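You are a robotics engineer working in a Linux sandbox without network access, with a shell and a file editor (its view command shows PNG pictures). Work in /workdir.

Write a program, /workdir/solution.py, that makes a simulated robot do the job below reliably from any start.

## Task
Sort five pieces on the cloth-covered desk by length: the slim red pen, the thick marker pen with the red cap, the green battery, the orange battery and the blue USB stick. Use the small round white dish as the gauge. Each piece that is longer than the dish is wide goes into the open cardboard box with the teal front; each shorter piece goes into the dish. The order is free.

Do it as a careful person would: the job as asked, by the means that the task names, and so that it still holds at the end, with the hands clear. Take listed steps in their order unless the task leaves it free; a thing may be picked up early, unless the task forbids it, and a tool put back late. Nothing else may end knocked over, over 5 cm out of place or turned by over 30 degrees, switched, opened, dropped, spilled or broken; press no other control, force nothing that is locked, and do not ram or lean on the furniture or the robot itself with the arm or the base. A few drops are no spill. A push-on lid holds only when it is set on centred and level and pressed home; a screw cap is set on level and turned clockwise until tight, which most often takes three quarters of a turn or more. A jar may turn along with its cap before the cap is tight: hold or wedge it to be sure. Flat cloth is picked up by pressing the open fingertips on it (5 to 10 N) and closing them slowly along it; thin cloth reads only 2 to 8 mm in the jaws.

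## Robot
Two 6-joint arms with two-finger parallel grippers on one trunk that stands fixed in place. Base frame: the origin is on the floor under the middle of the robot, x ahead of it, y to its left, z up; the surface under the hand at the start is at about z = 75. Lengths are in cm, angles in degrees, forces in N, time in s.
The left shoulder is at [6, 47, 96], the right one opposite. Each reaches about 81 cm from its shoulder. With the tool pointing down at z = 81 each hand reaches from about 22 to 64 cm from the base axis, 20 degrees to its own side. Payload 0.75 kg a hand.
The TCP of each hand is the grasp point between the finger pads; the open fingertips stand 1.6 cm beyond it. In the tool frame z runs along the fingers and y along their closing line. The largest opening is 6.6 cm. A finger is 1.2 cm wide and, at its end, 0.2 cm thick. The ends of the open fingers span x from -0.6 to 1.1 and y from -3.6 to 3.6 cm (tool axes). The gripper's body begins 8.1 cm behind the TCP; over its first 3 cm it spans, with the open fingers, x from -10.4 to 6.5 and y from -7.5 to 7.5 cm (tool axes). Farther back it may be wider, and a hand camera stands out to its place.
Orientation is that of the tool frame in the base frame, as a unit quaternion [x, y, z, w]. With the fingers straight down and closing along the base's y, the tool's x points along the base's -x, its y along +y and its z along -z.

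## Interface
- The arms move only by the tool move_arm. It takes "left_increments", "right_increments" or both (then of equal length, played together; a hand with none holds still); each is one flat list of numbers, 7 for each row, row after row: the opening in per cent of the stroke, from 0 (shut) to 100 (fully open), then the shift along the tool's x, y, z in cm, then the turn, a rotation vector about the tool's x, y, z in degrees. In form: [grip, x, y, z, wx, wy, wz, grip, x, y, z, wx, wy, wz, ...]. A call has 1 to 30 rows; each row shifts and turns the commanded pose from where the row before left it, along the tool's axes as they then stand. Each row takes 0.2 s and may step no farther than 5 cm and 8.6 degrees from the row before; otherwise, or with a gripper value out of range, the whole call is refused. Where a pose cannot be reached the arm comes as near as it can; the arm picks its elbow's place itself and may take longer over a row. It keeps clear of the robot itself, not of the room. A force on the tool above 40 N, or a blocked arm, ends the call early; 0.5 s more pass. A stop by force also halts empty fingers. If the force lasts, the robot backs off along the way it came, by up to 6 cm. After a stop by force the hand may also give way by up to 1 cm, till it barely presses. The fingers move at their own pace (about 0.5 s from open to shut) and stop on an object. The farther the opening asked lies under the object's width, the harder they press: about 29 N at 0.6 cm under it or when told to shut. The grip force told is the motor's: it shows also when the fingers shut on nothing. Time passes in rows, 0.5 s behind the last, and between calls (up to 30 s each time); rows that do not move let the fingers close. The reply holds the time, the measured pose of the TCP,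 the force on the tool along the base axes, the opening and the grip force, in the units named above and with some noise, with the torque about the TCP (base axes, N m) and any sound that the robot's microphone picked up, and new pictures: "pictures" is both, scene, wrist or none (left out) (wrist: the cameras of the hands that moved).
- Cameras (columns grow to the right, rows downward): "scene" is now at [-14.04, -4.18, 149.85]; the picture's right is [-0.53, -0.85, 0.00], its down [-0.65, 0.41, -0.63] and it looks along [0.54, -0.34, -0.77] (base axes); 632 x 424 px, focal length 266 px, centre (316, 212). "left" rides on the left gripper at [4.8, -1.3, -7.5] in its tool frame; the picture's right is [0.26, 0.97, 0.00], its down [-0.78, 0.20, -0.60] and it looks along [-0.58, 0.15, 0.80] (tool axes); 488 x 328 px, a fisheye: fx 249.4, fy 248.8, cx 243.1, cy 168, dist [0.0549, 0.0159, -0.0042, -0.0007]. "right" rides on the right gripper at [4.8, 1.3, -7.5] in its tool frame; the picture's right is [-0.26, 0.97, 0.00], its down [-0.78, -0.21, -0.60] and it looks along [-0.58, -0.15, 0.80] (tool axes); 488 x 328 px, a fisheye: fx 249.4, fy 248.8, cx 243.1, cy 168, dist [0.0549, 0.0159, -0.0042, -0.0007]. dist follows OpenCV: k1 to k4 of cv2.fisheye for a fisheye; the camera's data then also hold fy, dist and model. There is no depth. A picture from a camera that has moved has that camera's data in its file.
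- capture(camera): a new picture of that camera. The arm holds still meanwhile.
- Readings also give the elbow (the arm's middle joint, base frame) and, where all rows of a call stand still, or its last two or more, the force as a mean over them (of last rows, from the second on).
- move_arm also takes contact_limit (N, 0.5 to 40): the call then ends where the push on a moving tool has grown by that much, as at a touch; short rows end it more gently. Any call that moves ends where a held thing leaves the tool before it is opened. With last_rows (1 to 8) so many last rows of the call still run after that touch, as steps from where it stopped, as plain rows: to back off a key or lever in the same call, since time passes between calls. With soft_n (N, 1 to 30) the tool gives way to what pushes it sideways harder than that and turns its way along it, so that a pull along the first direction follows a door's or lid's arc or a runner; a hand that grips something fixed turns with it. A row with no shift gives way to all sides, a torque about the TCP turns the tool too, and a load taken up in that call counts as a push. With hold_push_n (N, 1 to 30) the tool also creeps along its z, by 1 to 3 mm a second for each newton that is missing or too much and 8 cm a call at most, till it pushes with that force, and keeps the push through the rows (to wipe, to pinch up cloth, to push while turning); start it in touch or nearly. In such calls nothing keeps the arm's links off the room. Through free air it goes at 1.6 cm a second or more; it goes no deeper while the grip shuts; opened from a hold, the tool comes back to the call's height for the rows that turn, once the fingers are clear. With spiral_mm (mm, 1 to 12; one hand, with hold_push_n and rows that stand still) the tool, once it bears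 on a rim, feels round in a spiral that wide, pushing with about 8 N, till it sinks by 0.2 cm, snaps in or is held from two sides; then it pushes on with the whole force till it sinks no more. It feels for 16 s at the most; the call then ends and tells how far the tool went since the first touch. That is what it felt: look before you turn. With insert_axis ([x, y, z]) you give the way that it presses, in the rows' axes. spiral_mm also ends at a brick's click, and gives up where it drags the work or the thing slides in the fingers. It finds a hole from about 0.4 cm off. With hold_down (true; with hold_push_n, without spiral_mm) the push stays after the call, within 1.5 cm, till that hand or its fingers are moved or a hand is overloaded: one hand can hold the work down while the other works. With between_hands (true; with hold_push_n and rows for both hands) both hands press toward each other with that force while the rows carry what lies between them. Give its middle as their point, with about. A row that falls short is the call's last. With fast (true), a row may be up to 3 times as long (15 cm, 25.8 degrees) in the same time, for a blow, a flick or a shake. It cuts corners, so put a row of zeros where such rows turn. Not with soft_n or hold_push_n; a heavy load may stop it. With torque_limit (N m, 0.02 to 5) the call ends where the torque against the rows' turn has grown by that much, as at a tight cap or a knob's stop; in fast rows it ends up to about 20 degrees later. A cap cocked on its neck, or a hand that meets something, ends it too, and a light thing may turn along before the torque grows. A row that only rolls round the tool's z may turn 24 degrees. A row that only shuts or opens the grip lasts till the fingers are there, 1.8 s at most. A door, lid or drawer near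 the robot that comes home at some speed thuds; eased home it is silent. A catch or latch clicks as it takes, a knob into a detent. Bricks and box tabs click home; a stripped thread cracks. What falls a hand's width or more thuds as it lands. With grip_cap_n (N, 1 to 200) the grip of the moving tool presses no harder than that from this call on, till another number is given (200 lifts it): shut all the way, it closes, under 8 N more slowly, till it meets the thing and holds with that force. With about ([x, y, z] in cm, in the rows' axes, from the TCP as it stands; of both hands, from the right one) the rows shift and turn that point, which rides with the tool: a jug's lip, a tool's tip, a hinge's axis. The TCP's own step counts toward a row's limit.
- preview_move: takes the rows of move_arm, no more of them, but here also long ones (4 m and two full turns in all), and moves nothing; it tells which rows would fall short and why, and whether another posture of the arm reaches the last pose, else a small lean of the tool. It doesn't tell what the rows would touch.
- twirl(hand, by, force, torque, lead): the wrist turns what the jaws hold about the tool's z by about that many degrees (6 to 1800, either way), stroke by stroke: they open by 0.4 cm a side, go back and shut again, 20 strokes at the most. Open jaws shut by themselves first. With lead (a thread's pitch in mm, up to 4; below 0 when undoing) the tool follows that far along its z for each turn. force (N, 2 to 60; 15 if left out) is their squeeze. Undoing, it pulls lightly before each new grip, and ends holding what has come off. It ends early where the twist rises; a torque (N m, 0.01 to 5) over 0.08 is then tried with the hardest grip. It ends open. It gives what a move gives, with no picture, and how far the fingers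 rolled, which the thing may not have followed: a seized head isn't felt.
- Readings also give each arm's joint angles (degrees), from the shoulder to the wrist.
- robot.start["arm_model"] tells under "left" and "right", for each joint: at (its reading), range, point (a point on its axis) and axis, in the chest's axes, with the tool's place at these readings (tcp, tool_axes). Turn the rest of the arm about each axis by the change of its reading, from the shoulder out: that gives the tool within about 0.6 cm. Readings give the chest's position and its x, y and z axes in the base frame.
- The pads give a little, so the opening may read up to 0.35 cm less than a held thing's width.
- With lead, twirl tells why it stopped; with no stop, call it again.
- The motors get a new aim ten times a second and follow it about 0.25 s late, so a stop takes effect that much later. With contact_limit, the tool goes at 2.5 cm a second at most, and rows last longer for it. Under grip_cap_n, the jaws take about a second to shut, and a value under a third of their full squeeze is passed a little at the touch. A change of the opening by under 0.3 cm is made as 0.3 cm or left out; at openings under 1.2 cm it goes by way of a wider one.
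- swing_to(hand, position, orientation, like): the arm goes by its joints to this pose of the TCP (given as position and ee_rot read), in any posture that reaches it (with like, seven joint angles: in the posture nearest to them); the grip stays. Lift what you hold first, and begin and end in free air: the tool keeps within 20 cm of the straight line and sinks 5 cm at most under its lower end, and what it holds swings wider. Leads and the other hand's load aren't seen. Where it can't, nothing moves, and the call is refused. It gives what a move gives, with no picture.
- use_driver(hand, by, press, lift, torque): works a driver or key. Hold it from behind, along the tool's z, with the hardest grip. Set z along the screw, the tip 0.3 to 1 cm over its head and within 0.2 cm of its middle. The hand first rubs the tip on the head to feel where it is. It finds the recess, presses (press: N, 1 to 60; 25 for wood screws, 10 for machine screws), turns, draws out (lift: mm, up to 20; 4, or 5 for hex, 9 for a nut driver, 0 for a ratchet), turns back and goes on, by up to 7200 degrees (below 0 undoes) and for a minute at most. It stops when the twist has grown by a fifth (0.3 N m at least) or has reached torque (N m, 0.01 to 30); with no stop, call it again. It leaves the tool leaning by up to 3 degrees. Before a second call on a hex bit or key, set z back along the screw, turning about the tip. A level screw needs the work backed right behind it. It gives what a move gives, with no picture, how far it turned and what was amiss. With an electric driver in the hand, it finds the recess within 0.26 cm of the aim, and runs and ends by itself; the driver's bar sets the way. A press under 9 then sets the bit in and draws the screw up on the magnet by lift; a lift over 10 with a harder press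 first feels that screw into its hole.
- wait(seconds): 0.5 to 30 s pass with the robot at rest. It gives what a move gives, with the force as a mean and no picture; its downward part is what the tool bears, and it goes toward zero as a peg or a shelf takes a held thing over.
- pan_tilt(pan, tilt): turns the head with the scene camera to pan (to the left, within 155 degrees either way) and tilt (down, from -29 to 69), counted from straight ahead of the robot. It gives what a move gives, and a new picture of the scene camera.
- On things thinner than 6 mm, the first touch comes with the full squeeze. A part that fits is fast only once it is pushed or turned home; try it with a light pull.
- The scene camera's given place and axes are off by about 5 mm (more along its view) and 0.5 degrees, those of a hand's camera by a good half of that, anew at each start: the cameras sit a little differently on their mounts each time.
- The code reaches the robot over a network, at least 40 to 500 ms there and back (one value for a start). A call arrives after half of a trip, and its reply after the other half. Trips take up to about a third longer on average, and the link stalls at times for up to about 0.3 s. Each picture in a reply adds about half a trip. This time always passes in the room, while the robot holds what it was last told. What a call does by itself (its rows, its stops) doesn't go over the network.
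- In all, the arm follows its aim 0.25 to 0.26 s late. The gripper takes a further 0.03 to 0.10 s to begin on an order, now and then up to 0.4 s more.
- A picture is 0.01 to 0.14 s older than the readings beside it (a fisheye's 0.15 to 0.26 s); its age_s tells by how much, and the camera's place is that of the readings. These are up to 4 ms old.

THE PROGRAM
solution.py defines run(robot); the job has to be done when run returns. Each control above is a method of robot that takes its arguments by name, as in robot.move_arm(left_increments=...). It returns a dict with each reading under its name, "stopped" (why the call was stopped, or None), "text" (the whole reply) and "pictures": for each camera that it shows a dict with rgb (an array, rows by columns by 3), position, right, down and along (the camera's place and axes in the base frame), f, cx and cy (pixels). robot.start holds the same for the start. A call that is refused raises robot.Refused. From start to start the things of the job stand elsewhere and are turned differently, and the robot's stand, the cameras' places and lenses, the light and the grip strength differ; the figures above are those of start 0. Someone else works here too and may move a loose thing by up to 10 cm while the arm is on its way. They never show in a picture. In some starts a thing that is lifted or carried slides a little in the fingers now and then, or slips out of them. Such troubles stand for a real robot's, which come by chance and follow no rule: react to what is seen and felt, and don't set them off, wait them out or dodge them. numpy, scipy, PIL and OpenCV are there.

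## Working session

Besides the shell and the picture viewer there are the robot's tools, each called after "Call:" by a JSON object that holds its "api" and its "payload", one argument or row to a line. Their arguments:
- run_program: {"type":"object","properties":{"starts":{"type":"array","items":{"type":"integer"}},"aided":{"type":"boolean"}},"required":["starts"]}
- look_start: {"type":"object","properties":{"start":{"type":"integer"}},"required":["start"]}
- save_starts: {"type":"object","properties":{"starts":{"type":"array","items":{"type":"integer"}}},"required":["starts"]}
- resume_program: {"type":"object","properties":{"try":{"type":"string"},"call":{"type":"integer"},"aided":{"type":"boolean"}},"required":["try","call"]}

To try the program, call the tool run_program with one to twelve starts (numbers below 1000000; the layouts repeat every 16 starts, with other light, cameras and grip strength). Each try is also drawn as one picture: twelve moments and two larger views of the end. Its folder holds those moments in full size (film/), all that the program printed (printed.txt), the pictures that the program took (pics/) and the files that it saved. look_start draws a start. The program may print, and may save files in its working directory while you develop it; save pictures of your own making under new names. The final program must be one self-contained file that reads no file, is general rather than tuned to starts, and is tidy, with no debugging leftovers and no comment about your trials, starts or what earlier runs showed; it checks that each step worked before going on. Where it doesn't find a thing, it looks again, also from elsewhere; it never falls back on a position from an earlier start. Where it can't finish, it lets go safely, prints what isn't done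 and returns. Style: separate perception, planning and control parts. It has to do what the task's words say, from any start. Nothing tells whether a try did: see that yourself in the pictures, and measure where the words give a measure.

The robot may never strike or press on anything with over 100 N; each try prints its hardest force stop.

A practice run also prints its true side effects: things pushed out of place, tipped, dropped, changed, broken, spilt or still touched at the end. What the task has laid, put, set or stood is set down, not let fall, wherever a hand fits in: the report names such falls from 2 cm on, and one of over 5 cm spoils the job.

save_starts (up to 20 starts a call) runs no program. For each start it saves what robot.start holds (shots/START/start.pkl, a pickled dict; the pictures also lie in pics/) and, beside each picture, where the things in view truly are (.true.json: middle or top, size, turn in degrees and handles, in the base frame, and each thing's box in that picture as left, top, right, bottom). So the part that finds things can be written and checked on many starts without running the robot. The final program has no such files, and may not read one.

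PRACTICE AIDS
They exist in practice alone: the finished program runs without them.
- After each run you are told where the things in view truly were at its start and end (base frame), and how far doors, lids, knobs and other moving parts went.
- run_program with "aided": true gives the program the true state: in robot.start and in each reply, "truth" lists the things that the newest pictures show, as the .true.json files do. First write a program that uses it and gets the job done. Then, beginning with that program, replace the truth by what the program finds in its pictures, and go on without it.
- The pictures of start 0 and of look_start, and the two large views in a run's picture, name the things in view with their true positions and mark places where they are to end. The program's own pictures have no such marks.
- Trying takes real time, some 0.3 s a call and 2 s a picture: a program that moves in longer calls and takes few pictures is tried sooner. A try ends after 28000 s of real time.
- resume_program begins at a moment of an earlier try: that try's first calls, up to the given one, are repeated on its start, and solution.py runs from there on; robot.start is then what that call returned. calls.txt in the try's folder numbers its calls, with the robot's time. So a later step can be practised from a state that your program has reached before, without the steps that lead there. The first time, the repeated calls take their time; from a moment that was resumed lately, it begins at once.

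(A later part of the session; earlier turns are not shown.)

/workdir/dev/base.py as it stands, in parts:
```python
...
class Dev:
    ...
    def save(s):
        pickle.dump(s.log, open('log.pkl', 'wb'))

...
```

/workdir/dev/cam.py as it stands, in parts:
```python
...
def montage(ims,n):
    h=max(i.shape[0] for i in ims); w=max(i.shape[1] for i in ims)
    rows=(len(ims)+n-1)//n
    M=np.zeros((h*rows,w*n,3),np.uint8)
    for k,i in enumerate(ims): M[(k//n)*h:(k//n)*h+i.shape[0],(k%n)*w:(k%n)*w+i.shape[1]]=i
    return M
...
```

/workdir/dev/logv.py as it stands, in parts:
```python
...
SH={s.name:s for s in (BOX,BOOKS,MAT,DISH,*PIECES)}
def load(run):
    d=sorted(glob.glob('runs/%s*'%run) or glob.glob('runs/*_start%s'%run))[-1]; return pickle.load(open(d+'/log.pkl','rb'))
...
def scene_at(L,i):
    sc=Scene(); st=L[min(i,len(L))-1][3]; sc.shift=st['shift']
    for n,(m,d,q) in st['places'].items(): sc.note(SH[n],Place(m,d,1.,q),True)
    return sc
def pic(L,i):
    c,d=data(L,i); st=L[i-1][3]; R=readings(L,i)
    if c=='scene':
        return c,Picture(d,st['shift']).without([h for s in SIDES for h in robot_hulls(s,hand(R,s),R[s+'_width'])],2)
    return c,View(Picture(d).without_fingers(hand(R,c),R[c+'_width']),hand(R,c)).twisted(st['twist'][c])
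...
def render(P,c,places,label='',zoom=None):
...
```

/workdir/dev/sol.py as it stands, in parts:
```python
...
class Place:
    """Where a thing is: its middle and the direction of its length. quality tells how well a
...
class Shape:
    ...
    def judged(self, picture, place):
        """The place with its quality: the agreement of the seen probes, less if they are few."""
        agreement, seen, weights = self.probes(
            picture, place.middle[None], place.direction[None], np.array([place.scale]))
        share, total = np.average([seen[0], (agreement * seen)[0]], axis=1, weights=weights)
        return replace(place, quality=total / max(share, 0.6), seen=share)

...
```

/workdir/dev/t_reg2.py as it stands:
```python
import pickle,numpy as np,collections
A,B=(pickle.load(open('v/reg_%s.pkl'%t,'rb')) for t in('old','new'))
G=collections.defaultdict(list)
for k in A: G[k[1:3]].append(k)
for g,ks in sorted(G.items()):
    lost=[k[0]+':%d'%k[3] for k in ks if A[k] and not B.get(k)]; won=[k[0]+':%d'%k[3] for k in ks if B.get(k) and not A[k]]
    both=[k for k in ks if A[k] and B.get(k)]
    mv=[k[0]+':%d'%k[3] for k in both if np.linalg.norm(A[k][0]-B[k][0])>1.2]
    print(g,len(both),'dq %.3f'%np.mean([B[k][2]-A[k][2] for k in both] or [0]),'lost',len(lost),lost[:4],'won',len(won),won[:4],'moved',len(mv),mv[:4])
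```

```bash
cd /workdir && cat src/h_job.py
```

```text
# ======================================================================================
# The job
# ======================================================================================

class BoxSight(NamedTuple):
    """Where a hand saw the box, less where the head camera did, and the hand's twist then."""
    offset: np.ndarray
    twist: np.ndarray


class Job:
    TRIES = 9
    HEAD_DIRECTIONS = ((-3.0, 52.0), (-25.0, 50.0), (20.0, 50.0), (-10.0, 40.0))

    def __init__(self, robot):
        self.link, self.scene = Link(robot), Scene()
        self.arms = {side: Arm(self.link, side) for side in SIDES}
        self.head = Head(self.link, list(self.arms.values()))
        self.sorted, self.delivered, self.held = set(), set(), None
        self.tries, self.area_in_box = dict.fromkeys(PIECES, 0), 0.0

    def run(self):
        try:
            self.find_layout()
            while self.sort_next() or self.review():
                pass
        except Setback as setback:
            print(f"Had to stop: {setback}.")
        for piece in PIECES:
            print(self.verdict(piece))

    # ---- The course of the job ----

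    def find_layout(self):
        for arm in self.arms.values():
            arm.set_opening(FULL_OPENING)
            arm.steer([PARKED[arm.side]])
        for direction in self.HEAD_DIRECTIONS:
            self.scene.survey(self.head.look(self.scene.shift, direction), PIECES)
            if self.scene.knows_layout():
                return
        raise Setback("the box, the mat and the dish weren't all found")

    def sort_next(self):
        """Has one try at a piece that isn't sorted. Returns whether there was one to try."""
        pending = [piece for piece in PIECES if piece not in self.sorted and self.tries[piece] < self.TRIES]
        if not pending:
            return False
        piece = min(pending, key=lambda piece: self.tries[piece] // 3)
        self.tries[piece] += 1
        try:
            self.sort(piece)
        except Setback as setback:
            print(f"{piece.name}: {setback}.")
            self.recover(piece)
        return True

    def review(self):
        """With the hands clear, checks that no piece lies where it shouldn't. Returns whether
        there is more to do."""
        for arm in self.arms.values():
            self.park(arm)
        strays = set(filter(self.is_astray, self.survey()))
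        self.sorted -= strays
        return any(self.tries[piece] < self.TRIES for piece in strays)

    def goal_of(self, piece):
        return BOX if self.scene.length_of(piece) > self.scene.length_of(DISH) else DISH

    def is_astray(self, piece):
        """Whether a piece that is seen outside the box lies where it shouldn't."""
        return self.goal_of(piece) is BOX or not self.scene.in_dish(piece)

    def verdict(self, piece):
        if piece not in self.sorted:
            return f"NOT DONE: the {piece.name} wasn't seen where it belongs."
        return (f"The {piece.name} is in the {self.goal_of(piece).name}: it is {self.scene.length_of(piece):.1f} cm "
                f"long, the dish {self.scene.length_of(DISH):.1f} cm wide.")

    def sort(self, piece):
        if not self.locate(piece) or not self.is_astray(piece):
            self.sorted.add(piece)
            return
        goal = self.goal_of(piece)
        transfer = plan_transfer(self.scene, {side: arm.twist for side, arm in self.arms.items()}, piece, goal)
        if transfer is None:
            self.scene.rule_out(piece)
            self.delivered.discard(piece)
            raise Setback("no hand can get at it where it was seen")
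        arm = self.take_turn(transfer.side)
        sight = self.sight_box(arm, piece, transfer.release) if transfer.goal is BOX else None
        self.travel(arm, transfer.grasp.back(LOOKS[0]))
        with arm.backing_out(transfer.grasp, LIFT):
            place, grasp = self.approach(arm, piece, transfer.grasp)
            if self.goal_of(piece) is not goal:
                raise Setback("from near by it measures otherwise against the dish")
            self.pick(arm, piece, place, grasp)
        hold, _ = self.check_hold(arm, piece, self.held)
        if transfer.goal is BOX:
            self.put_in_box(arm, piece, hold, transfer.release, sight)
        elif transfer.goal is DISH:
            self.put_in_dish(arm, piece, hold, transfer.release)
        else:
            self.put_on_mat(arm, piece, hold)
            return
        self.sorted.add(piece)
        self.delivered.add(piece)

    def recover(self, piece):
        """Gets the hands empty after a setback."""
        for arm in self.arms.values():
            for _ in range(3):
                try:
                    if arm.holds(piece):
                        self.put_on_mat(arm, piece, self.held)
                except Setback as setback:
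                    print(f"{piece.name}: {setback}.")
            arm.set_opening(FULL_OPENING)

    # ---- Finding ----

    def survey(self, leave_out=None):
        """Looks with the head camera at all that can be seen from outside the box."""
        pieces = [piece for piece in PIECES if piece is not leave_out]
        return self.scene.survey(self.head.look(self.scene.shift), pieces)

    def locate(self, piece):
        """Gives a piece a place; one that a hand has seen from near by is kept. Returns False if
        the piece was seen at its goal and nothing speaks against its being there still."""
        self.survey(leave_out=piece if piece in self.scene.places.keys() - self.scene.by_head else None)
        if piece not in self.scene.places:
            for arm in self.arms.values():
                self.park(arm)
            self.survey()
        if piece in self.scene.places or piece in self.delivered or self.search(piece):
            return piece in self.scene.places
        if not (piece in self.scene.lengths and self.goal_of(piece) is BOX and self.box_shows(piece)):
            self.tries[piece] += self.TRIES // 2
            raise Setback("it can't be found")
        self.delivered.add(piece)
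        return False

    def look_from(self, view_of):
        """A picture by the hand for which view_of plans the better pose; None if neither gets there."""
        move, arm = min(((view_of(self.planner(arm)), arm) for arm in self.arms.values()),
                        key=lambda option: option[0].cost + 1.5 * option[1].is_parked())
        if move.cost > FEASIBLE:
            return None
        self.travel(self.take_turn(arm.side), move.pose)
        return arm.look().twisted(arm.twist)

    def box_shows(self, piece):
        """Whether more of a piece's colour is seen in the box than when it was last looked into."""
        box = self.scene.places[BOX]
        for along in (0.0, -4.0, 4.0):
            picture = self.look_from(lambda planner: planner.view_into_box(along))
            area = 0.0 if picture is None else area_in_box(picture, piece, RIM.around(picture, box) or box)
            if area > 1.22 * self.area_in_box + 0.25:
                self.area_in_box = area
                return True
        return False

    def search(self, piece):
        """Looks the desk over with the hands' cameras, first where the head camera can't see."""
        scene, picture = self.scene, self.head.look(self.scene.shift)
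        obstacles = Obstacles(scene)
        spots = grid(np.arange(16.0, 75.0, 3.0), np.arange(-48.0, 48.0, 3.0), MAT_Z + 0.7)
        spots = spots[scene.on_cloth(spots) & (spots[:, 0] > PLATE_FRONT) & (spots[:, 0] < obstacles.back)]
        spots[beside(obstacles.books, BOOKS_SIZE, spots) < 0.0, 2] = BOOKS_Z + 0.7
        spots = spots[obstacles.from_fixtures(spots) > 0.5]
        middle = (obstacles.mat.middle + obstacles.books.middle) / 2
        spots = spots[np.argsort(norm(spots - middle) + spots[:, 0] + 100.0 * obstacles.in_sight(picture, spots))]
        for _ in range(16):
            if not len(spots):
                break
            picture = self.look_from(lambda planner: planner.view_of(spots[0]))
            done = norm(spots - spots[0]) < 5.0
            if picture is not None:
                place = scene.find(piece, picture)
                if place is not None and place.quality * place.seen > 0.5:
                    scene.note(piece, place)
                    return True
                done |= obstacles.in_sight(picture, spots) & (norm(spots - spots[0]) < 16.0)
            spots = spots[~done]
        return False

    # ---- Getting about ----

    def planner(self, arm, piece=None, scene=None):
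        return Planner(scene or self.scene, arm.side, arm.twist, piece)

    def travel(self, arm, target, piece=None, hold=None):
        if hold is None:
            arm.set_opening(FULL_OPENING)
        path = self.planner(arm, piece).path(arm.pose(), target, arm.width(), hold)
        if path is None:
            raise Setback(f"there is no clear way for the {arm.side} arm")
        arm.follow(path)

    def park(self, arm):
        if not arm.is_parked():
            self.travel(arm, PARKED[arm.side])

    def take_turn(self, side):
        """Only one arm is over the desk at a time."""
        self.park(self.arms[SIDES[side == "left"]])
        return self.arms[side]

    # ---- Picking ----

    def approach(self, arm, piece, grasp):
        """Comes down on a piece in stages, looking at it each time. Returns its place and the grasp."""
        scene, place = self.scene, self.scene.places[piece]
        is_long, (facing, tilt) = self.goal_of(piece) is BOX, grasp.numbers
        registration = Registration(scene, arm.twist)
        for distance, leeway in zip(LOOKS, (4.0, 2.5, 2.0)):
            if distance == LOOKS[-1]:
                arm.set_opening(grasp.opening)
            arm.reach(grasp.back(distance), 0.08 * distance + 0.1)
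            view = arm.look()
            picture = view.twisted(arm.twist)
            seen = scene.find(piece, picture, near=place)
            if seen is None:
                scene.rule_out(piece)
                raise Setback("it isn't where it was")
            if norm(seen.middle - place.middle) > leeway or abs(dot(seen.direction, place.direction)) < 0.9:
                scene.note(piece, seen)
                raise Setback("it lies elsewhere than was thought")
            others = {shape: scene.find(shape, picture, within=4.0) for shape in (DISH, *PIECES)
                      if shape in scene.places and shape is not piece and shape not in self.sorted}
            pixel = picture.project(seen.middle)
            arm.twist = registration.add(view, {piece: seen, **others})
            picture = view.twisted(arm.twist)
            place = piece.fit(picture, replace(seen, middle=picture.on_level(pixel, seen.middle[2])), 0.2, 3.0)
            grasp = self.planner(arm, piece).grasp(place, is_long, facing, tilt, tilt_spread=4.0)
        scene.note(piece, place)
        if grasp.cost > FEASIBLE + 2.0:
            raise Setback("there is no room for the fingers")
        return place, grasp

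    def pick(self, arm, piece, place, grasp):
        """Sets the fingertips on the ground beside a piece and shuts them on it."""
        self.scene.forget(piece)
        self.delivered.discard(piece)
        arm.set_opening(grasp.opening)
        arm.reach(grasp.back(LOOKS[-1] - 0.8), 0.3)
        if arm.touch_down(grasp) > 0.75:
            raise Setback("the fingers met something above the ground")
        self.held = hold_of(place, grasp.pose)
        arm.set_opening(0.0)
        if not arm.holds(piece):
            arm.set_opening(grasp.opening)
            raise Setback("the fingers didn't shut on it")

    def check_hold(self, arm, piece, hold):
        """Checks that the piece is still held. Returns how it lies there now, and the view."""
        view = arm.look()
        if not arm.holds(piece):
            raise Setback("it slipped out of the fingers")
        seen = piece.fit_in_hand(view.picture, view.hand, hold)
        self.held = seen if seen.quality > 0.35 else hold
        return self.held, view

    # ---- Placing ----

    def let_go(self, arm, piece, release, distance):
        """Comes in along the release's way, opens the fingers and goes back."""
        arm.reach(release.back(distance), 0.5)
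        with arm.backing_out(release, distance):
            arm.lower(release)
            if not arm.holds(piece):
                raise Setback("it slipped out of the fingers")
            arm.set_opening(release.opening)
        arm.set_opening(FULL_OPENING)

    def put_on_mat(self, arm, piece, hold):
        release = self.planner(arm, piece).onto_mat(hold)
        self.travel(arm, release.back(HOVER), piece, hold)
        self.let_go(arm, piece, release, HOVER)
        self.scene.note(piece, self.scene.find(piece, arm.look().twisted(arm.twist)))

    def put_in_dish(self, arm, piece, hold, release):
        scene = local = self.scene
        for _ in range(4):
            release = self.planner(arm, piece, local).into_dish(hold, release)
            if release.cost > FEASIBLE:
                release = self.planner(arm, piece, local).into_dish(hold)
            if release.cost > FEASIBLE:
                raise Setback("this hand can't lay it into the dish")
            if local is not scene and is_near(arm.pose(), release.back(HOVER), 4.0, 15.0):
                break
            self.travel(arm, release.back(HOVER), piece, hold)
            self.survey(leave_out=piece)
            hold, view = self.check_hold(arm, piece, hold)
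            dish = scene.find(DISH, view.twisted(arm.twist)) or scene.places[DISH]
            offset = dish.middle - scene.places[DISH].middle
            local = scene.with_moved([DISH, *filter(scene.in_dish, PIECES)], offset)
        else:
            raise Setback("the dish wasn't found under the hand")
        self.let_go(arm, piece, release, HOVER)
        picture = arm.look().twisted(arm.twist)
        place = scene.find(piece, picture)
        scene.note(piece, place and place.shifted(-offset), by_head=True)
        if not shows_in_dish(picture, piece, local.places[DISH]):
            raise Setback("it isn't seen in the dish")

    def sight_box(self, arm, piece, release):
        """A held piece hides the box from the hand's camera, so the open hand looks at the rim
        beforehand, in the posture of the release."""
        scene = self.scene
        front = level(heading_of(scene.places[BOX].direction) + 90.0)
        target = release.pose.shifted(6.0 * UP + 3.0 * front - 4.0 * unit(release.pose.axes[:, 2] * [1, 1, 0]))
        self.travel(arm, target)
        arm.reach(target, 1.0)
        picture = arm.look().twisted(arm.twist)
        self.survey(leave_out=piece)
        rim = RIM.around(picture, scene.places[BOX])
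        if rim is None or norm(rim.middle - scene.places[BOX].middle) > 4.0:
            raise Setback("the box's rim wasn't found under the hand")
        return BoxSight(rim.middle - scene.places[BOX].middle + scene.shift, arm.twist)

    def put_in_box(self, arm, piece, hold, release, sight):
        scene, arm.twist = self.scene, sight.twist
        for attempt in range(4):
            planner = self.planner(arm, piece, scene.with_moved([BOX], sight.offset - scene.shift))
            release = planner.into_box(hold, release)
            if release.cost > FEASIBLE:
                raise Setback("this hand can't lower it into the box")
            rise = RIM_Z + 3.5 - held_points(piece, hold, release.pose)[:, 2].min()
            if attempt > 0 and is_near(arm.pose(), release.back(rise), 3.0, 10.0):
                break
            self.travel(arm, release.back(rise), piece, hold)
            self.survey(leave_out=piece)
            hold, _ = self.check_hold(arm, piece, hold)
        else:
            raise Setback("it doesn't hang still over the box")
        self.let_go(arm, piece, release, rise)
        if not self.box_shows(piece):
            raise Setback("it isn't seen in the box")


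def run(robot):
    Job(robot).run()
```

```bash
cd /workdir && diff dev/final_015.py dev/sol.py; python3 dev/t_reg2.py
```

```text
178a179,183
> def in_work_area(points):
>     x, y = points[..., 0], points[..., 1]
>     return (x > 12.0) & (x < 80.0) & (np.abs(y) < 50.0)
> 
> 
199c204
<         "teal": (192, 13, 22, 0.25, 0.5, 0.1), "card": (45, 16, 30, 0.07, 0.2, 0.04),
---
>         "teal": (194, 13, 22, 0.2, 0.42, 0.1), "card": (45, 16, 30, 0.07, 0.2, 0.04),
209,214c214,220
<     grey = norm((tints - [0.06, -0.08]) / [0.22, 0.17]) < 1.0
<     grey &= tints[:, 0] - tints[:, 1] > -0.1
<     if grey.sum() < 200:
<         return np.array([170.0, 160.0, 147.0])
<     pixels = pixels[grey]
<     return np.median(pixels[pixels[:, 1] >= np.median(pixels[:, 1])], axis=0)
---
>     white = np.array([170.0, 160.0, 147.0])
>     for spread in ([0.22, 0.17], [0.12, 0.12], [0.1, 0.1]):
>         near = norm((tints - np.log(white[[0, 2]] / white[1])) / spread) < 1.0
>         grey = pixels[near & (tints[:, 0] - tints[:, 1] > -0.1)]
>         if len(grey) > 100:
>             white = np.median(grey[grey[:, 1] >= np.median(grey[:, 1])], axis=0)
>     return white
229c235,237
<         self.white = white_of(self.rgb[::3, ::3].reshape(-1, 3))
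---
>         pixels = grid(*(np.arange(0, size, 3) for size in self.rgb.shape[1::-1]))
>         columns, rows = pixels[in_work_area(self.on_level(pixels, DESK_Z))].T
>         self.white = white_of(self.rgb[rows, columns])
326,330d333
< def in_work_area(points):
<     x, y = points[..., 0], points[..., 1]
<     return (x > 12.0) & (x < 80.0) & (np.abs(y) < 50.0)
< 
< 
435a439
>         """From patches of the first band's colour, leaving out what may be the books' coloured sides."""
441,442c445,447
<                 if beside(books, BOOKS_SIZE, points.mean(0)) < 1.3:
<                     continue
---
>                 points = points[beside(books, BOOKS_SIZE, points) > 1.3]
>             if len(points) < 8:
>                 continue
508c513
<                                  ("teal", (x, y, 0), (x, y, -8), (-1, 0, 0))], 0.4)
---
>                                  ("teal", (x, y, 0), (x, y, -8), (-1, 0, 0))], 0.32)
554c559
<                                    ("cover", (-x, -y, 0), (-x, y, 0), (1, 0, 0))], 0.0)
---
>                                    ("cover", (-x, -y, 0), (-x, y, 0), (1, 0, 0))], 0.28)
556a562
>         """The books around the box's foot. Where their edges are faint, they are taken to be centred on it."""
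558c564,565
<         return self.fit(picture, self.fit(picture, guess, reach=2.5, swing=4.0), swing=2.0)
---
>         place = self.fit(picture, self.fit(picture, guess, reach=2.5, swing=4.0), swing=2.0)
>         return place if place.quality >= self.good_enough else guess
660c667
<         """A hand found nothing at the piece's place: the head camera is no longer believed there."""
---
>         """The piece's place has proved wrong or useless: the head camera is no longer believed there."""
1515c1522,1524
<             raise Setback("no hand can get at it")
---
>             self.scene.rule_out(piece)
>             self.delivered.discard(piece)
>             raise Setback("no hand can get at it where it was seen")
('hand', 'blue USB stick') 184 dq 0.000 lost 2 ['140:93', '139:93'] won 0 [] moved 1 ['160:86']
('hand', 'dish') 127 dq -0.001 lost 0 [] won 0 [] moved 0 []
('hand', 'green battery') 279 dq -0.002 lost 1 ['142:221'] won 2 ['143:134', '191:133'] moved 0 []
('hand', 'orange battery') 259 dq -0.001 lost 0 [] won 0 [] moved 0 []
('hand', 'slim red pen') 192 dq 0.002 lost 0 [] won 1 ['133:47'] moved 1 ['131:88']
('hand', 'thick marker pen') 165 dq 0.008 lost 4 ['138:185', '160:173', '160:176', '223:200'] won 1 ['145:10'] moved 0 []
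('head', 'blue USB stick') 29 dq 0.018 lost 0 [] won 0 [] moved 0 []
('head', 'books') 29 dq -0.009 lost 0 [] won 0 [] moved 1 ['160:3']
('head', 'box') 29 dq 0.072 lost 0 [] won 0 [] moved 0 []
('head', 'dish') 29 dq 0.000 lost 0 [] won 0 [] moved 0 []
('head', 'green battery') 29 dq 0.003 lost 0 [] won 0 [] moved 0 []
('head', 'mat') 29 dq -0.017 lost 0 [] won 0 [] moved 0 []
('head', 'orange battery') 29 dq 0.001 lost 0 [] won 0 [] moved 0 []
('head', 'slim red pen') 29 dq 0.005 lost 0 [] won 0 [] moved 0 []
('head', 'thick marker pen') 23 dq -0.001 lost 0 [] won 0 [] moved 0 []
('late', 'blue USB stick') 49 dq 0.002 lost 1 ['144:201'] won 11 ['131:176', '131:211', '131:226', '142:214'] moved 0 []
('late', 'books') 87 dq -0.006 lost 0 [] won 0 [] moved 6 ['160:203', '160:229', '160:244', '255:227']
('late', 'box') 87 dq 0.072 lost 0 [] won 0 [] moved 0 []
('late', 'dish') 10 dq 0.008 lost 0 [] won 2 ['223:234', '255:211'] moved 0 []
('late', 'green battery') 65 dq 0.027 lost 0 [] won 1 ['207:211'] moved 0 []
('late', 'mat') 87 dq -0.015 lost 0 [] won 0 [] moved 0 []
('late', 'orange battery') 72 dq 0.023 lost 0 [] won 3 ['131:211', '131:226', '145:177'] moved 0 []
('late', 'slim red pen') 0 dq 0.000 lost 0 [] won 0 [] moved 0 []
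('late', 'thick marker pen') 22 dq -0.003 lost 0 [] won 0 [] moved 0 []
('rim', 'rim') 127 dq -0.005 lost 0 [] won 0 [] moved 0 []
```

```bash
cd /workdir && cat > dev/t_reg3.py <<'EOF'
from logv import *
A,B=(pickle.load(open('v/reg_%s.pkl'%t,'rb')) for t in('old','new'))
ims=[]
for n,name,i in [('138','thick marker pen',185),('160','thick marker pen',173),('160','thick marker pen',176),('223','thick marker pen',200),('140','blue USB stick',93),('139','blue USB stick',93),('142','green battery',221),('160','blue USB stick',86),('131','slim red pen',88)]:
    d=[x for x in sorted(glob.glob('runs/01[1237]_*')) if x.endswith(n)][-1]
    L=pickle.load(open(d+'/log.pkl','rb'))
    c,P=pic(L,i); S=scene_at(L,i); s=SH[name]
    a=A[(n,'hand',name,i)]; b=B[(n,'hand',name,i)]
    pa=Place(a[0],a[1]); j=s.judged(P,pa)
    print(n,name,i,'old q %.2f'%a[2],'new at old q %.2f seen %.2f'%(j.quality,j.seen),'new',b and np.round(b[0]-a[0],1), b and round(b[2],2),'white',P.white.round())
    ims.append(render(P,c,{s:pa},'%s %d %s'%(n,i,name)))
save('v/m.png',montage(ims,3))
EOF
cd /workdir && PYTHONPATH=dev python3 dev/t_reg3.py
```

```text
Traceback (most recent call last):
  File "/workdir/dev/t_reg3.py", line 1, in <module>
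    from logv import *
  File "/workdir/dev/logv.py", line 1, in <module>
    from t_find import *
  File "/workdir/dev/t_find.py", line 1, in <module>
    from common import *
  File "/workdir/dev/common.py", line 3, in <module>
    import numpy as np, cv2
ModuleNotFoundError: No module named 'cv2'
```

View /workdir/v/m.png

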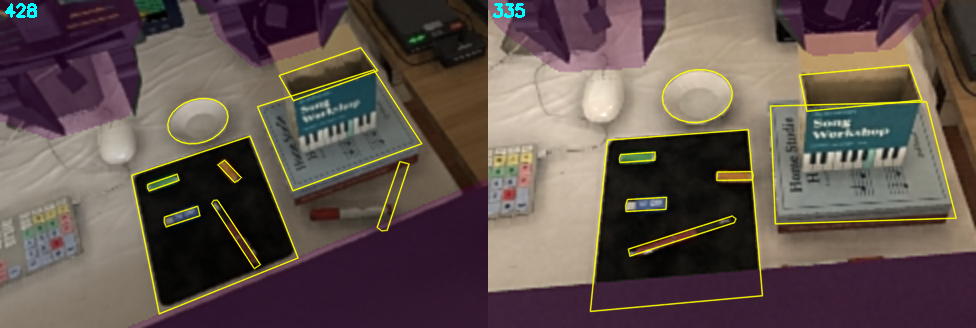

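```bash
cd /workdir && echo $PYTHONPATH; python3 dev/t_reg3.py
```

```text
138 thick marker pen 185 old q 0.71 new at old q 0.51 seen 1.00 new None None white [145. 150. 143.]
160 thick marker pen 173 old q 0.59 new at old q 0.53 seen 1.00 new None None white [117. 125. 117.]
160 thick marker pen 176 old q 0.58 new at old q 0.51 seen 1.00 new None None white [109. 116. 108.]
223 thick marker pen 200 old q 0.64 new at old q 0.50 seen 0.97 new None None white [127. 126. 116.]
140 blue USB stick 93 old q 0.57 new at old q 0.51 seen 0.63 new None None white [179. 163. 140.]
139 blue USB stick 93 old q 0.56 new at old q 0.55 seen 1.00 new None None white [187. 175. 158.]
142 green battery 221 old q 0.56 new at old q 0.54 seen 0.45 new None None white [159. 143. 120.]
160 blue USB stick 86 old q 0.55 new at old q 0.54 seen 1.00 new [-0.1  1.9  0. ] 0.58 white [138. 143. 131.]
131 slim red pen 88 old q 0.86 new at old q 0.83 seen 0.69 new [-0.1 -4.4  0. ] 0.9 white [122. 112.  99.]
```

View /workdir/v/m.png

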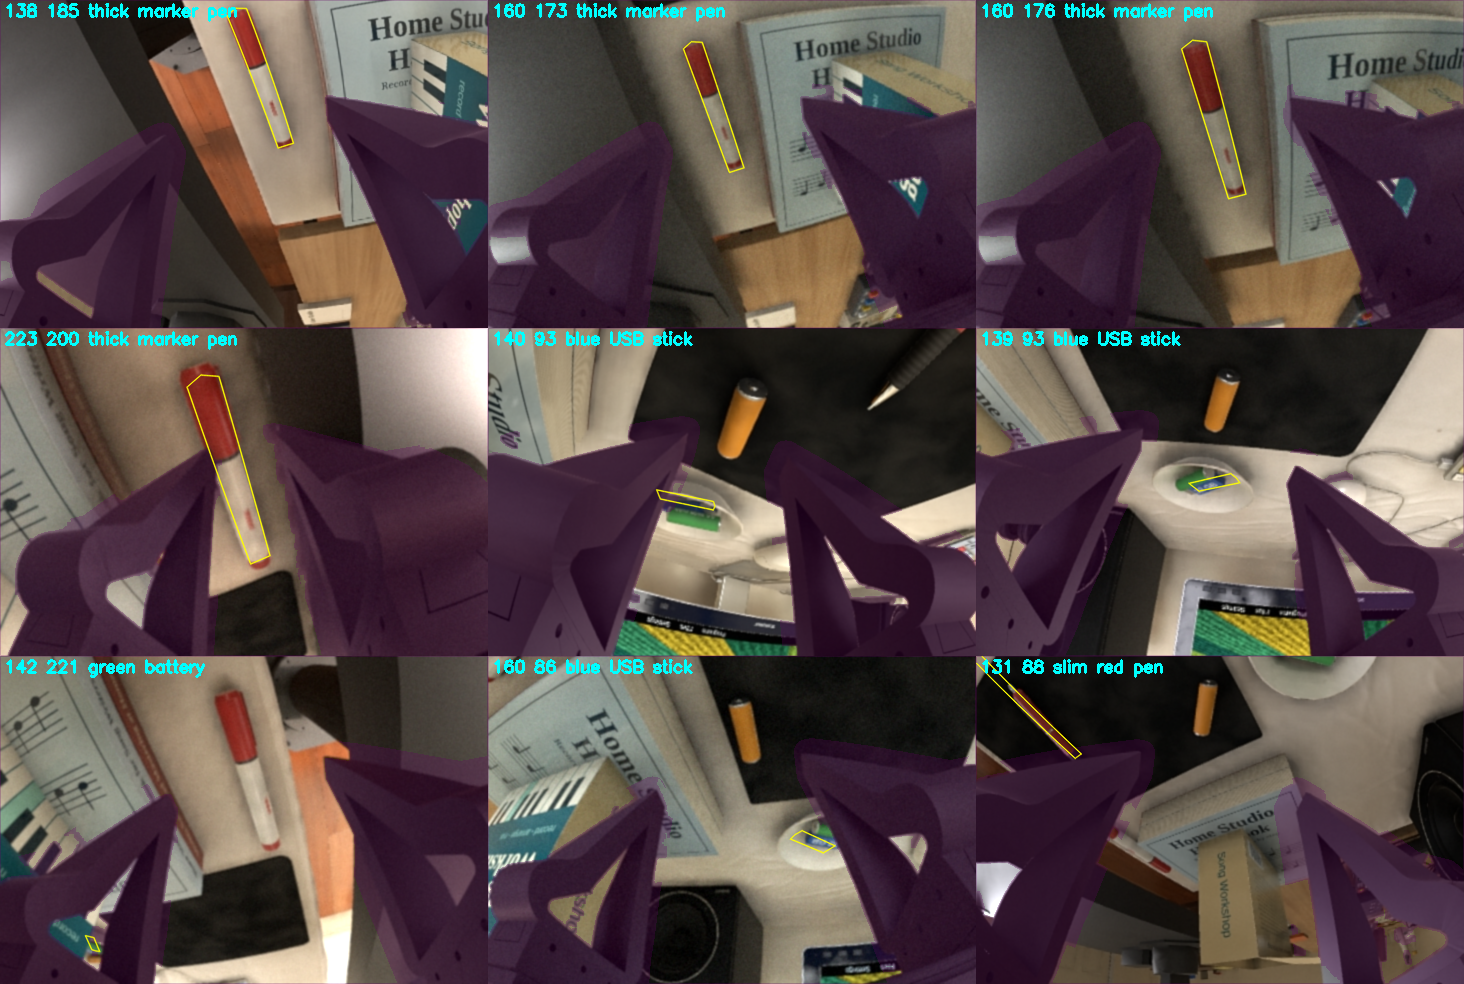

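```bash
cd /workdir && cat src/g_control.py; cat dev/hook.py; cat dev/t_white.py
```

```text
# ======================================================================================
# Control
# ======================================================================================

class Setback(Exception):
    """A step didn't go as planned."""


class Link:
    """The robot, and its newest readings."""

    def __init__(self, robot):
        self.robot, self.readings = robot, dict(robot.start)

    def call(self, name, **arguments):
        try:
            reply = getattr(self.robot, name)(**arguments)
        except self.robot.Refused as refusal:
            raise Setback(f"the robot refused {name}: {refusal}") from refusal
        self.readings.update(reply)
        return reply


class Arm:
    """One arm. aim is the pose that its motors were last told; the soft joints trail it.
    twist is the rotation from the hand's read orientation to its true one."""
    SAG, STRIDE = 1.0, 5.0

    def __init__(self, link, side):
        self.link, self.side, self.twist = link, side, np.zeros(3)
        self.aim, self.opening = self.reading(), self.width()

    def reading(self):
        readings = self.link.readings
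        return Pose(np.array(readings[f"{self.side}_position"], float),
                    Rotation.from_quat(readings[f"{self.side}_ee_rot"]).as_matrix())

    def pose(self):
        position, axes = self.reading()
        return Pose(position, from_rotvec(self.twist) @ axes)

    def width(self):
        return float(self.link.readings[f"{self.side}_width"])

    def push(self):
        """The upward force on the tool, with the joints' friction in it."""
        return float(self.link.readings[f"{self.side}_ft_force"][2])

    def holds(self, piece):
        return self.opening == 0.0 and 0.5 * piece.height < self.width() < piece.width + 0.7

    def is_parked(self):
        return is_near(self.pose(), PARKED[self.side], 5.0, 15.0)

    def follows(self):
        return is_near(self.aim, self.reading(), 4.5, 10.0)

    def steer(self, aims, **options):
        """Leads the aim through some poses, in rows that the robot accepts."""
        rows, grip = [], float(np.clip(100.0 * self.opening / FULL_OPENING, 0.0, 100.0))
        for aim in aims:
            shift, rotvec = aim.position - self.aim.position, to_rotvec(self.aim.axes.T @ aim.axes)
            count = int(max(norm(shift) / 2.8, norm(rotvec) / 7.5)) + 1
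            for index in range(count):
                axes = self.aim.axes @ from_rotvec(rotvec * index / count)
                rows.append([grip, *(shift @ axes / count), *(rotvec / count)])
            self.aim = aim
        for first in range(0, len(rows), 30):
            increments = {f"{self.side}_increments": np.ravel(rows[first:first + 30]).tolist()}
            reply = self.link.call("move_arm", **increments, **options)
            if reply["stopped"]:
                self.aim = self.reading()
                raise Setback(f"the {self.side} arm was stopped: {reply['stopped']}")
        if not self.follows():
            self.link.call("wait", seconds=1.5)
        if not self.follows():
            self.aim = self.reading()
            raise Setback(f"the {self.side} arm didn't follow")
        return reply

    def follow(self, poses):
        untwist = from_rotvec(-self.twist)
        self.steer([Pose(position + self.SAG * UP, untwist @ axes) for position, axes in zip(*poses)])

    def nudge(self, shift, rotvec=(0.0, 0.0, 0.0)):
        self.steer([Pose(self.aim.position + shift, from_rotvec(rotvec) @ self.aim.axes)])

    def error(self, target):
        pose = self.pose()
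        return target.position - pose.position, to_rotvec(target.axes @ pose.axes.T)

    def reach(self, target, tolerance):
        """Goes straight to a pose by the readings, which takes out the joints' lag."""
        for _ in range(int(norm(self.error(target)[0]) / self.STRIDE) + 6):
            shift, rotvec = self.error(target)
            if norm(shift) < tolerance and norm(rotvec) < 6.0 * tolerance:
                return
            self.nudge(shift * min(0.85, self.STRIDE / max(norm(shift), 1e-6)), 0.7 * rotvec)
        if not is_near(self.pose(), target, tolerance + 0.7, 5.0):
            raise Setback(f"the {self.side} arm didn't get to its place")

    def lower(self, move):
        """Goes down to a move's pose, but presses on no farther once the tool meets something."""
        for _ in range(16):
            shift, rotvec = self.error(move.pose)
            if shift[2] > -0.2:
                break
            before, step = self.pose().position[2], shift * min(0.85, 2.0 / norm(shift))
            sagging = before < self.aim.position[2] - 0.2
            self.nudge(step, 0.7 * rotvec)
            if not sagging and before - self.pose().position[2] < -0.35 * step[2]:
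                self.nudge((0.4 - step[2]) * UP)
                break
        if not is_near(self.pose(), move.pose, 1.6, 6.0):
            raise Setback(f"the {self.side} hand met something on its way down")

    def touch_down(self, move):
        """Goes along a move's way in small steps till the fingertips stall on the ground, then
        takes the push off them. Returns how far above the move's pose they are."""
        def height():
            return self.pose().position[2] - move.pose.position[2]

        stalled, moving, free_push = 0.0, False, self.push()
        for _ in range(36):
            before = height()
            step = np.clip(before - 1.0, 0.25, 0.7)
            shift, rotvec = self.error(move.back(before / -move.way[2]))
            self.nudge(0.6 * shift + move.way * step / -move.way[2], 0.4 * rotvec * (before > 1.0))
            if before - height() < 0.07:
                stalled += step
            else:
                stalled, moving, free_push = 0.0, True, min(self.push(), 7.0)
            presses = moving and stalled > 0.0 and self.push() > free_push + 9.0
            if presses or stalled > (1.5 * step if moving else 3.2) or height() < -1.2:
                break
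        self.nudge(min(stalled + 0.8, 1.6) * UP)
        return height()

    @contextmanager
    def backing_out(self, move, distance):
        """However the steps in this context end, the hand then goes back along the move's way.
        It first takes up the joints' sag, or it would drag along the ground."""
        try:
            yield
        finally:
            left = max(dot(self.pose().position - move.back(distance).position, move.way), 0.0)
            risen = self.aim.shifted((2.0 * self.SAG + max(self.pose().position[2] - self.aim.position[2], 0.0)) * UP)
            self.steer([risen, risen.shifted(-left * move.way)])

    def set_opening(self, opening):
        if opening != self.opening:
            self.opening = opening
            self.steer([self.aim] * 2)

    def look(self):
        data = self.steer([self.aim], pictures="wrist")["pictures"][self.side]
        return View(Picture(data).without_fingers(self.reading(), self.width()), self.reading())


class Head:
    def __init__(self, link, arms):
        self.link, self.arms = link, arms

    def look(self, shift, direction=None):
        """A picture with the robot's own parts hidden, after turning to a pan and tilt if given."""
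        if direction is None:
            reply = self.link.call("capture", camera="scene")
        else:
            reply = self.link.call("pan_tilt", pan=direction[0], tilt=direction[1])
        hulls = [hull for arm in self.arms for hull in robot_hulls(arm.side, arm.pose(), arm.width())]
        return Picture(reply["pictures"]["scene"], shift).without(hulls, 2)


def is_near(one, other, distance, angle):
    return norm(one.position - other.position) < distance and norm(to_rotvec(one.axes.T @ other.axes)) < angle




# ---- development hook ----
import pickle as _pk, time as _t, traceback as _tb
_LOG=[]; _F=open('trace.txt','w'); np.set_printoptions(precision=2,suppress=True,linewidth=220)
def _p(*a): print(*a,file=_F,flush=True)
def _short(v):
    if isinstance(v,Place): return 'P(%s d%s q%.2f)'%(v.middle,v.direction,v.quality)
    if isinstance(v,Move): return 'M(%s o%.1f c%.1f n%s)'%(v.pose.position,v.opening,v.cost,v.numbers)
    if isinstance(v,Shape): return v.name
    if isinstance(v,Arm): return v.side
    if isinstance(v,Pose): return str(v.position) if v.position.ndim==1 else 'path%d/%.0f'%(len(v.position),v.position[:,2].max())
    if isinstance(v,(View,Picture)): return ''
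    if isinstance(v,(tuple,list)): return '('+','.join(map(_short,v))+')'
    if isinstance(v,dict): return str({_short(k):_short(x) for k,x in v.items()})
    if isinstance(v,float): return '%.2f'%v
    return str(v)
def _wrap(c,n,args=1,enter=False):
    f=getattr(c,n)
    def g(self,*a,**k):
        if enter: _p('>>',len(_LOG),n,*map(_short,a[:args]))
        r=f(self,*a,**k)
        if not enter: _p('  ',len(_LOG),n,*map(_short,a[:args]),'->',_short(r))
        return r
    setattr(c,n,g)
for _n in('sort','recover','search','review','approach','pick','put_in_dish','put_in_box','put_on_mat','let_go','sight_box'): _wrap(Job,_n,0 if _n=='review' else 2,True)
_wrap(Rim,'around',0); _wrap(Job,'box_shows',1); _wrap(Planner,'view_into_box',1); _wrap(Job,'sight_box',0); _wrap(Registration,'add',2); _wrap(Piece,'fit_in_hand',0); _wrap(Arm,'touch_down',0); _wrap(Planner,'path',0); _wrap(Job,'approach',0); _wrap(Job,'let_go',4)
_aib=area_in_box
def area_in_box(*a):
    r=_aib(*a); _p('  ',len(_LOG),'area',r); return r
_call=Link.call; _JOB=[]
def _c(self,name,**k):
    r=_call(self,name,**k); J=_JOB[0]
    st=dict(places={s.name:(p.middle,p.direction,p.quality) for s,p in J.scene.places.items()},shift=J.scene.shift,twist={s:a.twist for s,a in J.arms.items()},aim={s:tuple(a.aim) for s,a in J.arms.items()})
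    q=dict(r)
    if q.get('pictures'): q['pictures']={c:dict(d,rgb=cv2.imencode('.png',d['rgb'])[1]) for c,d in q['pictures'].items()}
    _LOG.append((name,k,q,st))
    if r.get('stopped') or 'heard' in r.get('text',''): _p('!!',len(_LOG),r.get('stopped'),[l for l in r['text'].split('\n') if 'heard' in l])
    return r
Link.call=_c
def run(robot):
    J=Job(robot); _JOB.append(J); t=_t.process_time()
    try: J.run()
    except Exception: print(_tb.format_exc()[-900:])
    _p('cpu',_t.process_time()-t,'calls',len(_LOG),'shift',J.scene.shift)
    _pk.dump(_LOG,open('log.pkl','wb'))
"""white estimate against the colour of known cloth"""
from t_all import *
def cloth(P,s):
    T=true(s); m=T[MAT].middle
    pts=np.vstack([m+grid(np.arange(-12,-3,.7),np.arange(12.,20,.7),-.3),m+grid(np.arange(15,25,.7),np.arange(2.5,5,.7),-.3),m+grid(np.arange(-13,10,.7),[-11.6,-12.2],-.3)])
    px=P.project(pts); ok=(P.sample('free',px[None])[0]>.99)&(unit(pts-P.position)@P.axes[:,2]>.3)
    if ok.sum()<40: return None
    v=P.rgb[np.rint(px[ok,1]).astype(int),np.rint(px[ok,0]).astype(int)]
    v=v[v[:,1]>=np.median(v[:,1])]
    return np.median(v,0)
def row(P,s):
    c=cloth(P,s)
    return None if c is None else np.r_[np.log(c[[0,2]]/c[1]),c[1],np.log(P.white[[0,2]]/P.white[1])-np.log(c[[0,2]]/c[1]),P.white[1]/c[1]]
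def one(s):
    st=start(s); o={'scene':row(head(s),s)}
    for k in SIDES: o[k]=row(Picture(st['pictures'][k]).without_fingers(hand(st,k),st[k+'_width']),s)
    return s,o
if __name__=='__main__':
    with Pool(2) as p: R=p.map(one,ALL)
    for k in ('scene','left','right'):
        A=np.array([np.r_[s,o[k]] for s,o in R if o[k] is not None and o[k][2]>55])
        print(k,len(A)); print(np.percentile(A[:,1:],[0,2,50,98,100],axis=0))
        bad=A[(np.abs(A[:,4]-A[:,5])>.1)|(np.abs(np.log(A[:,6]))>.3)]
        print(len(bad)); print(bad[:8])
```

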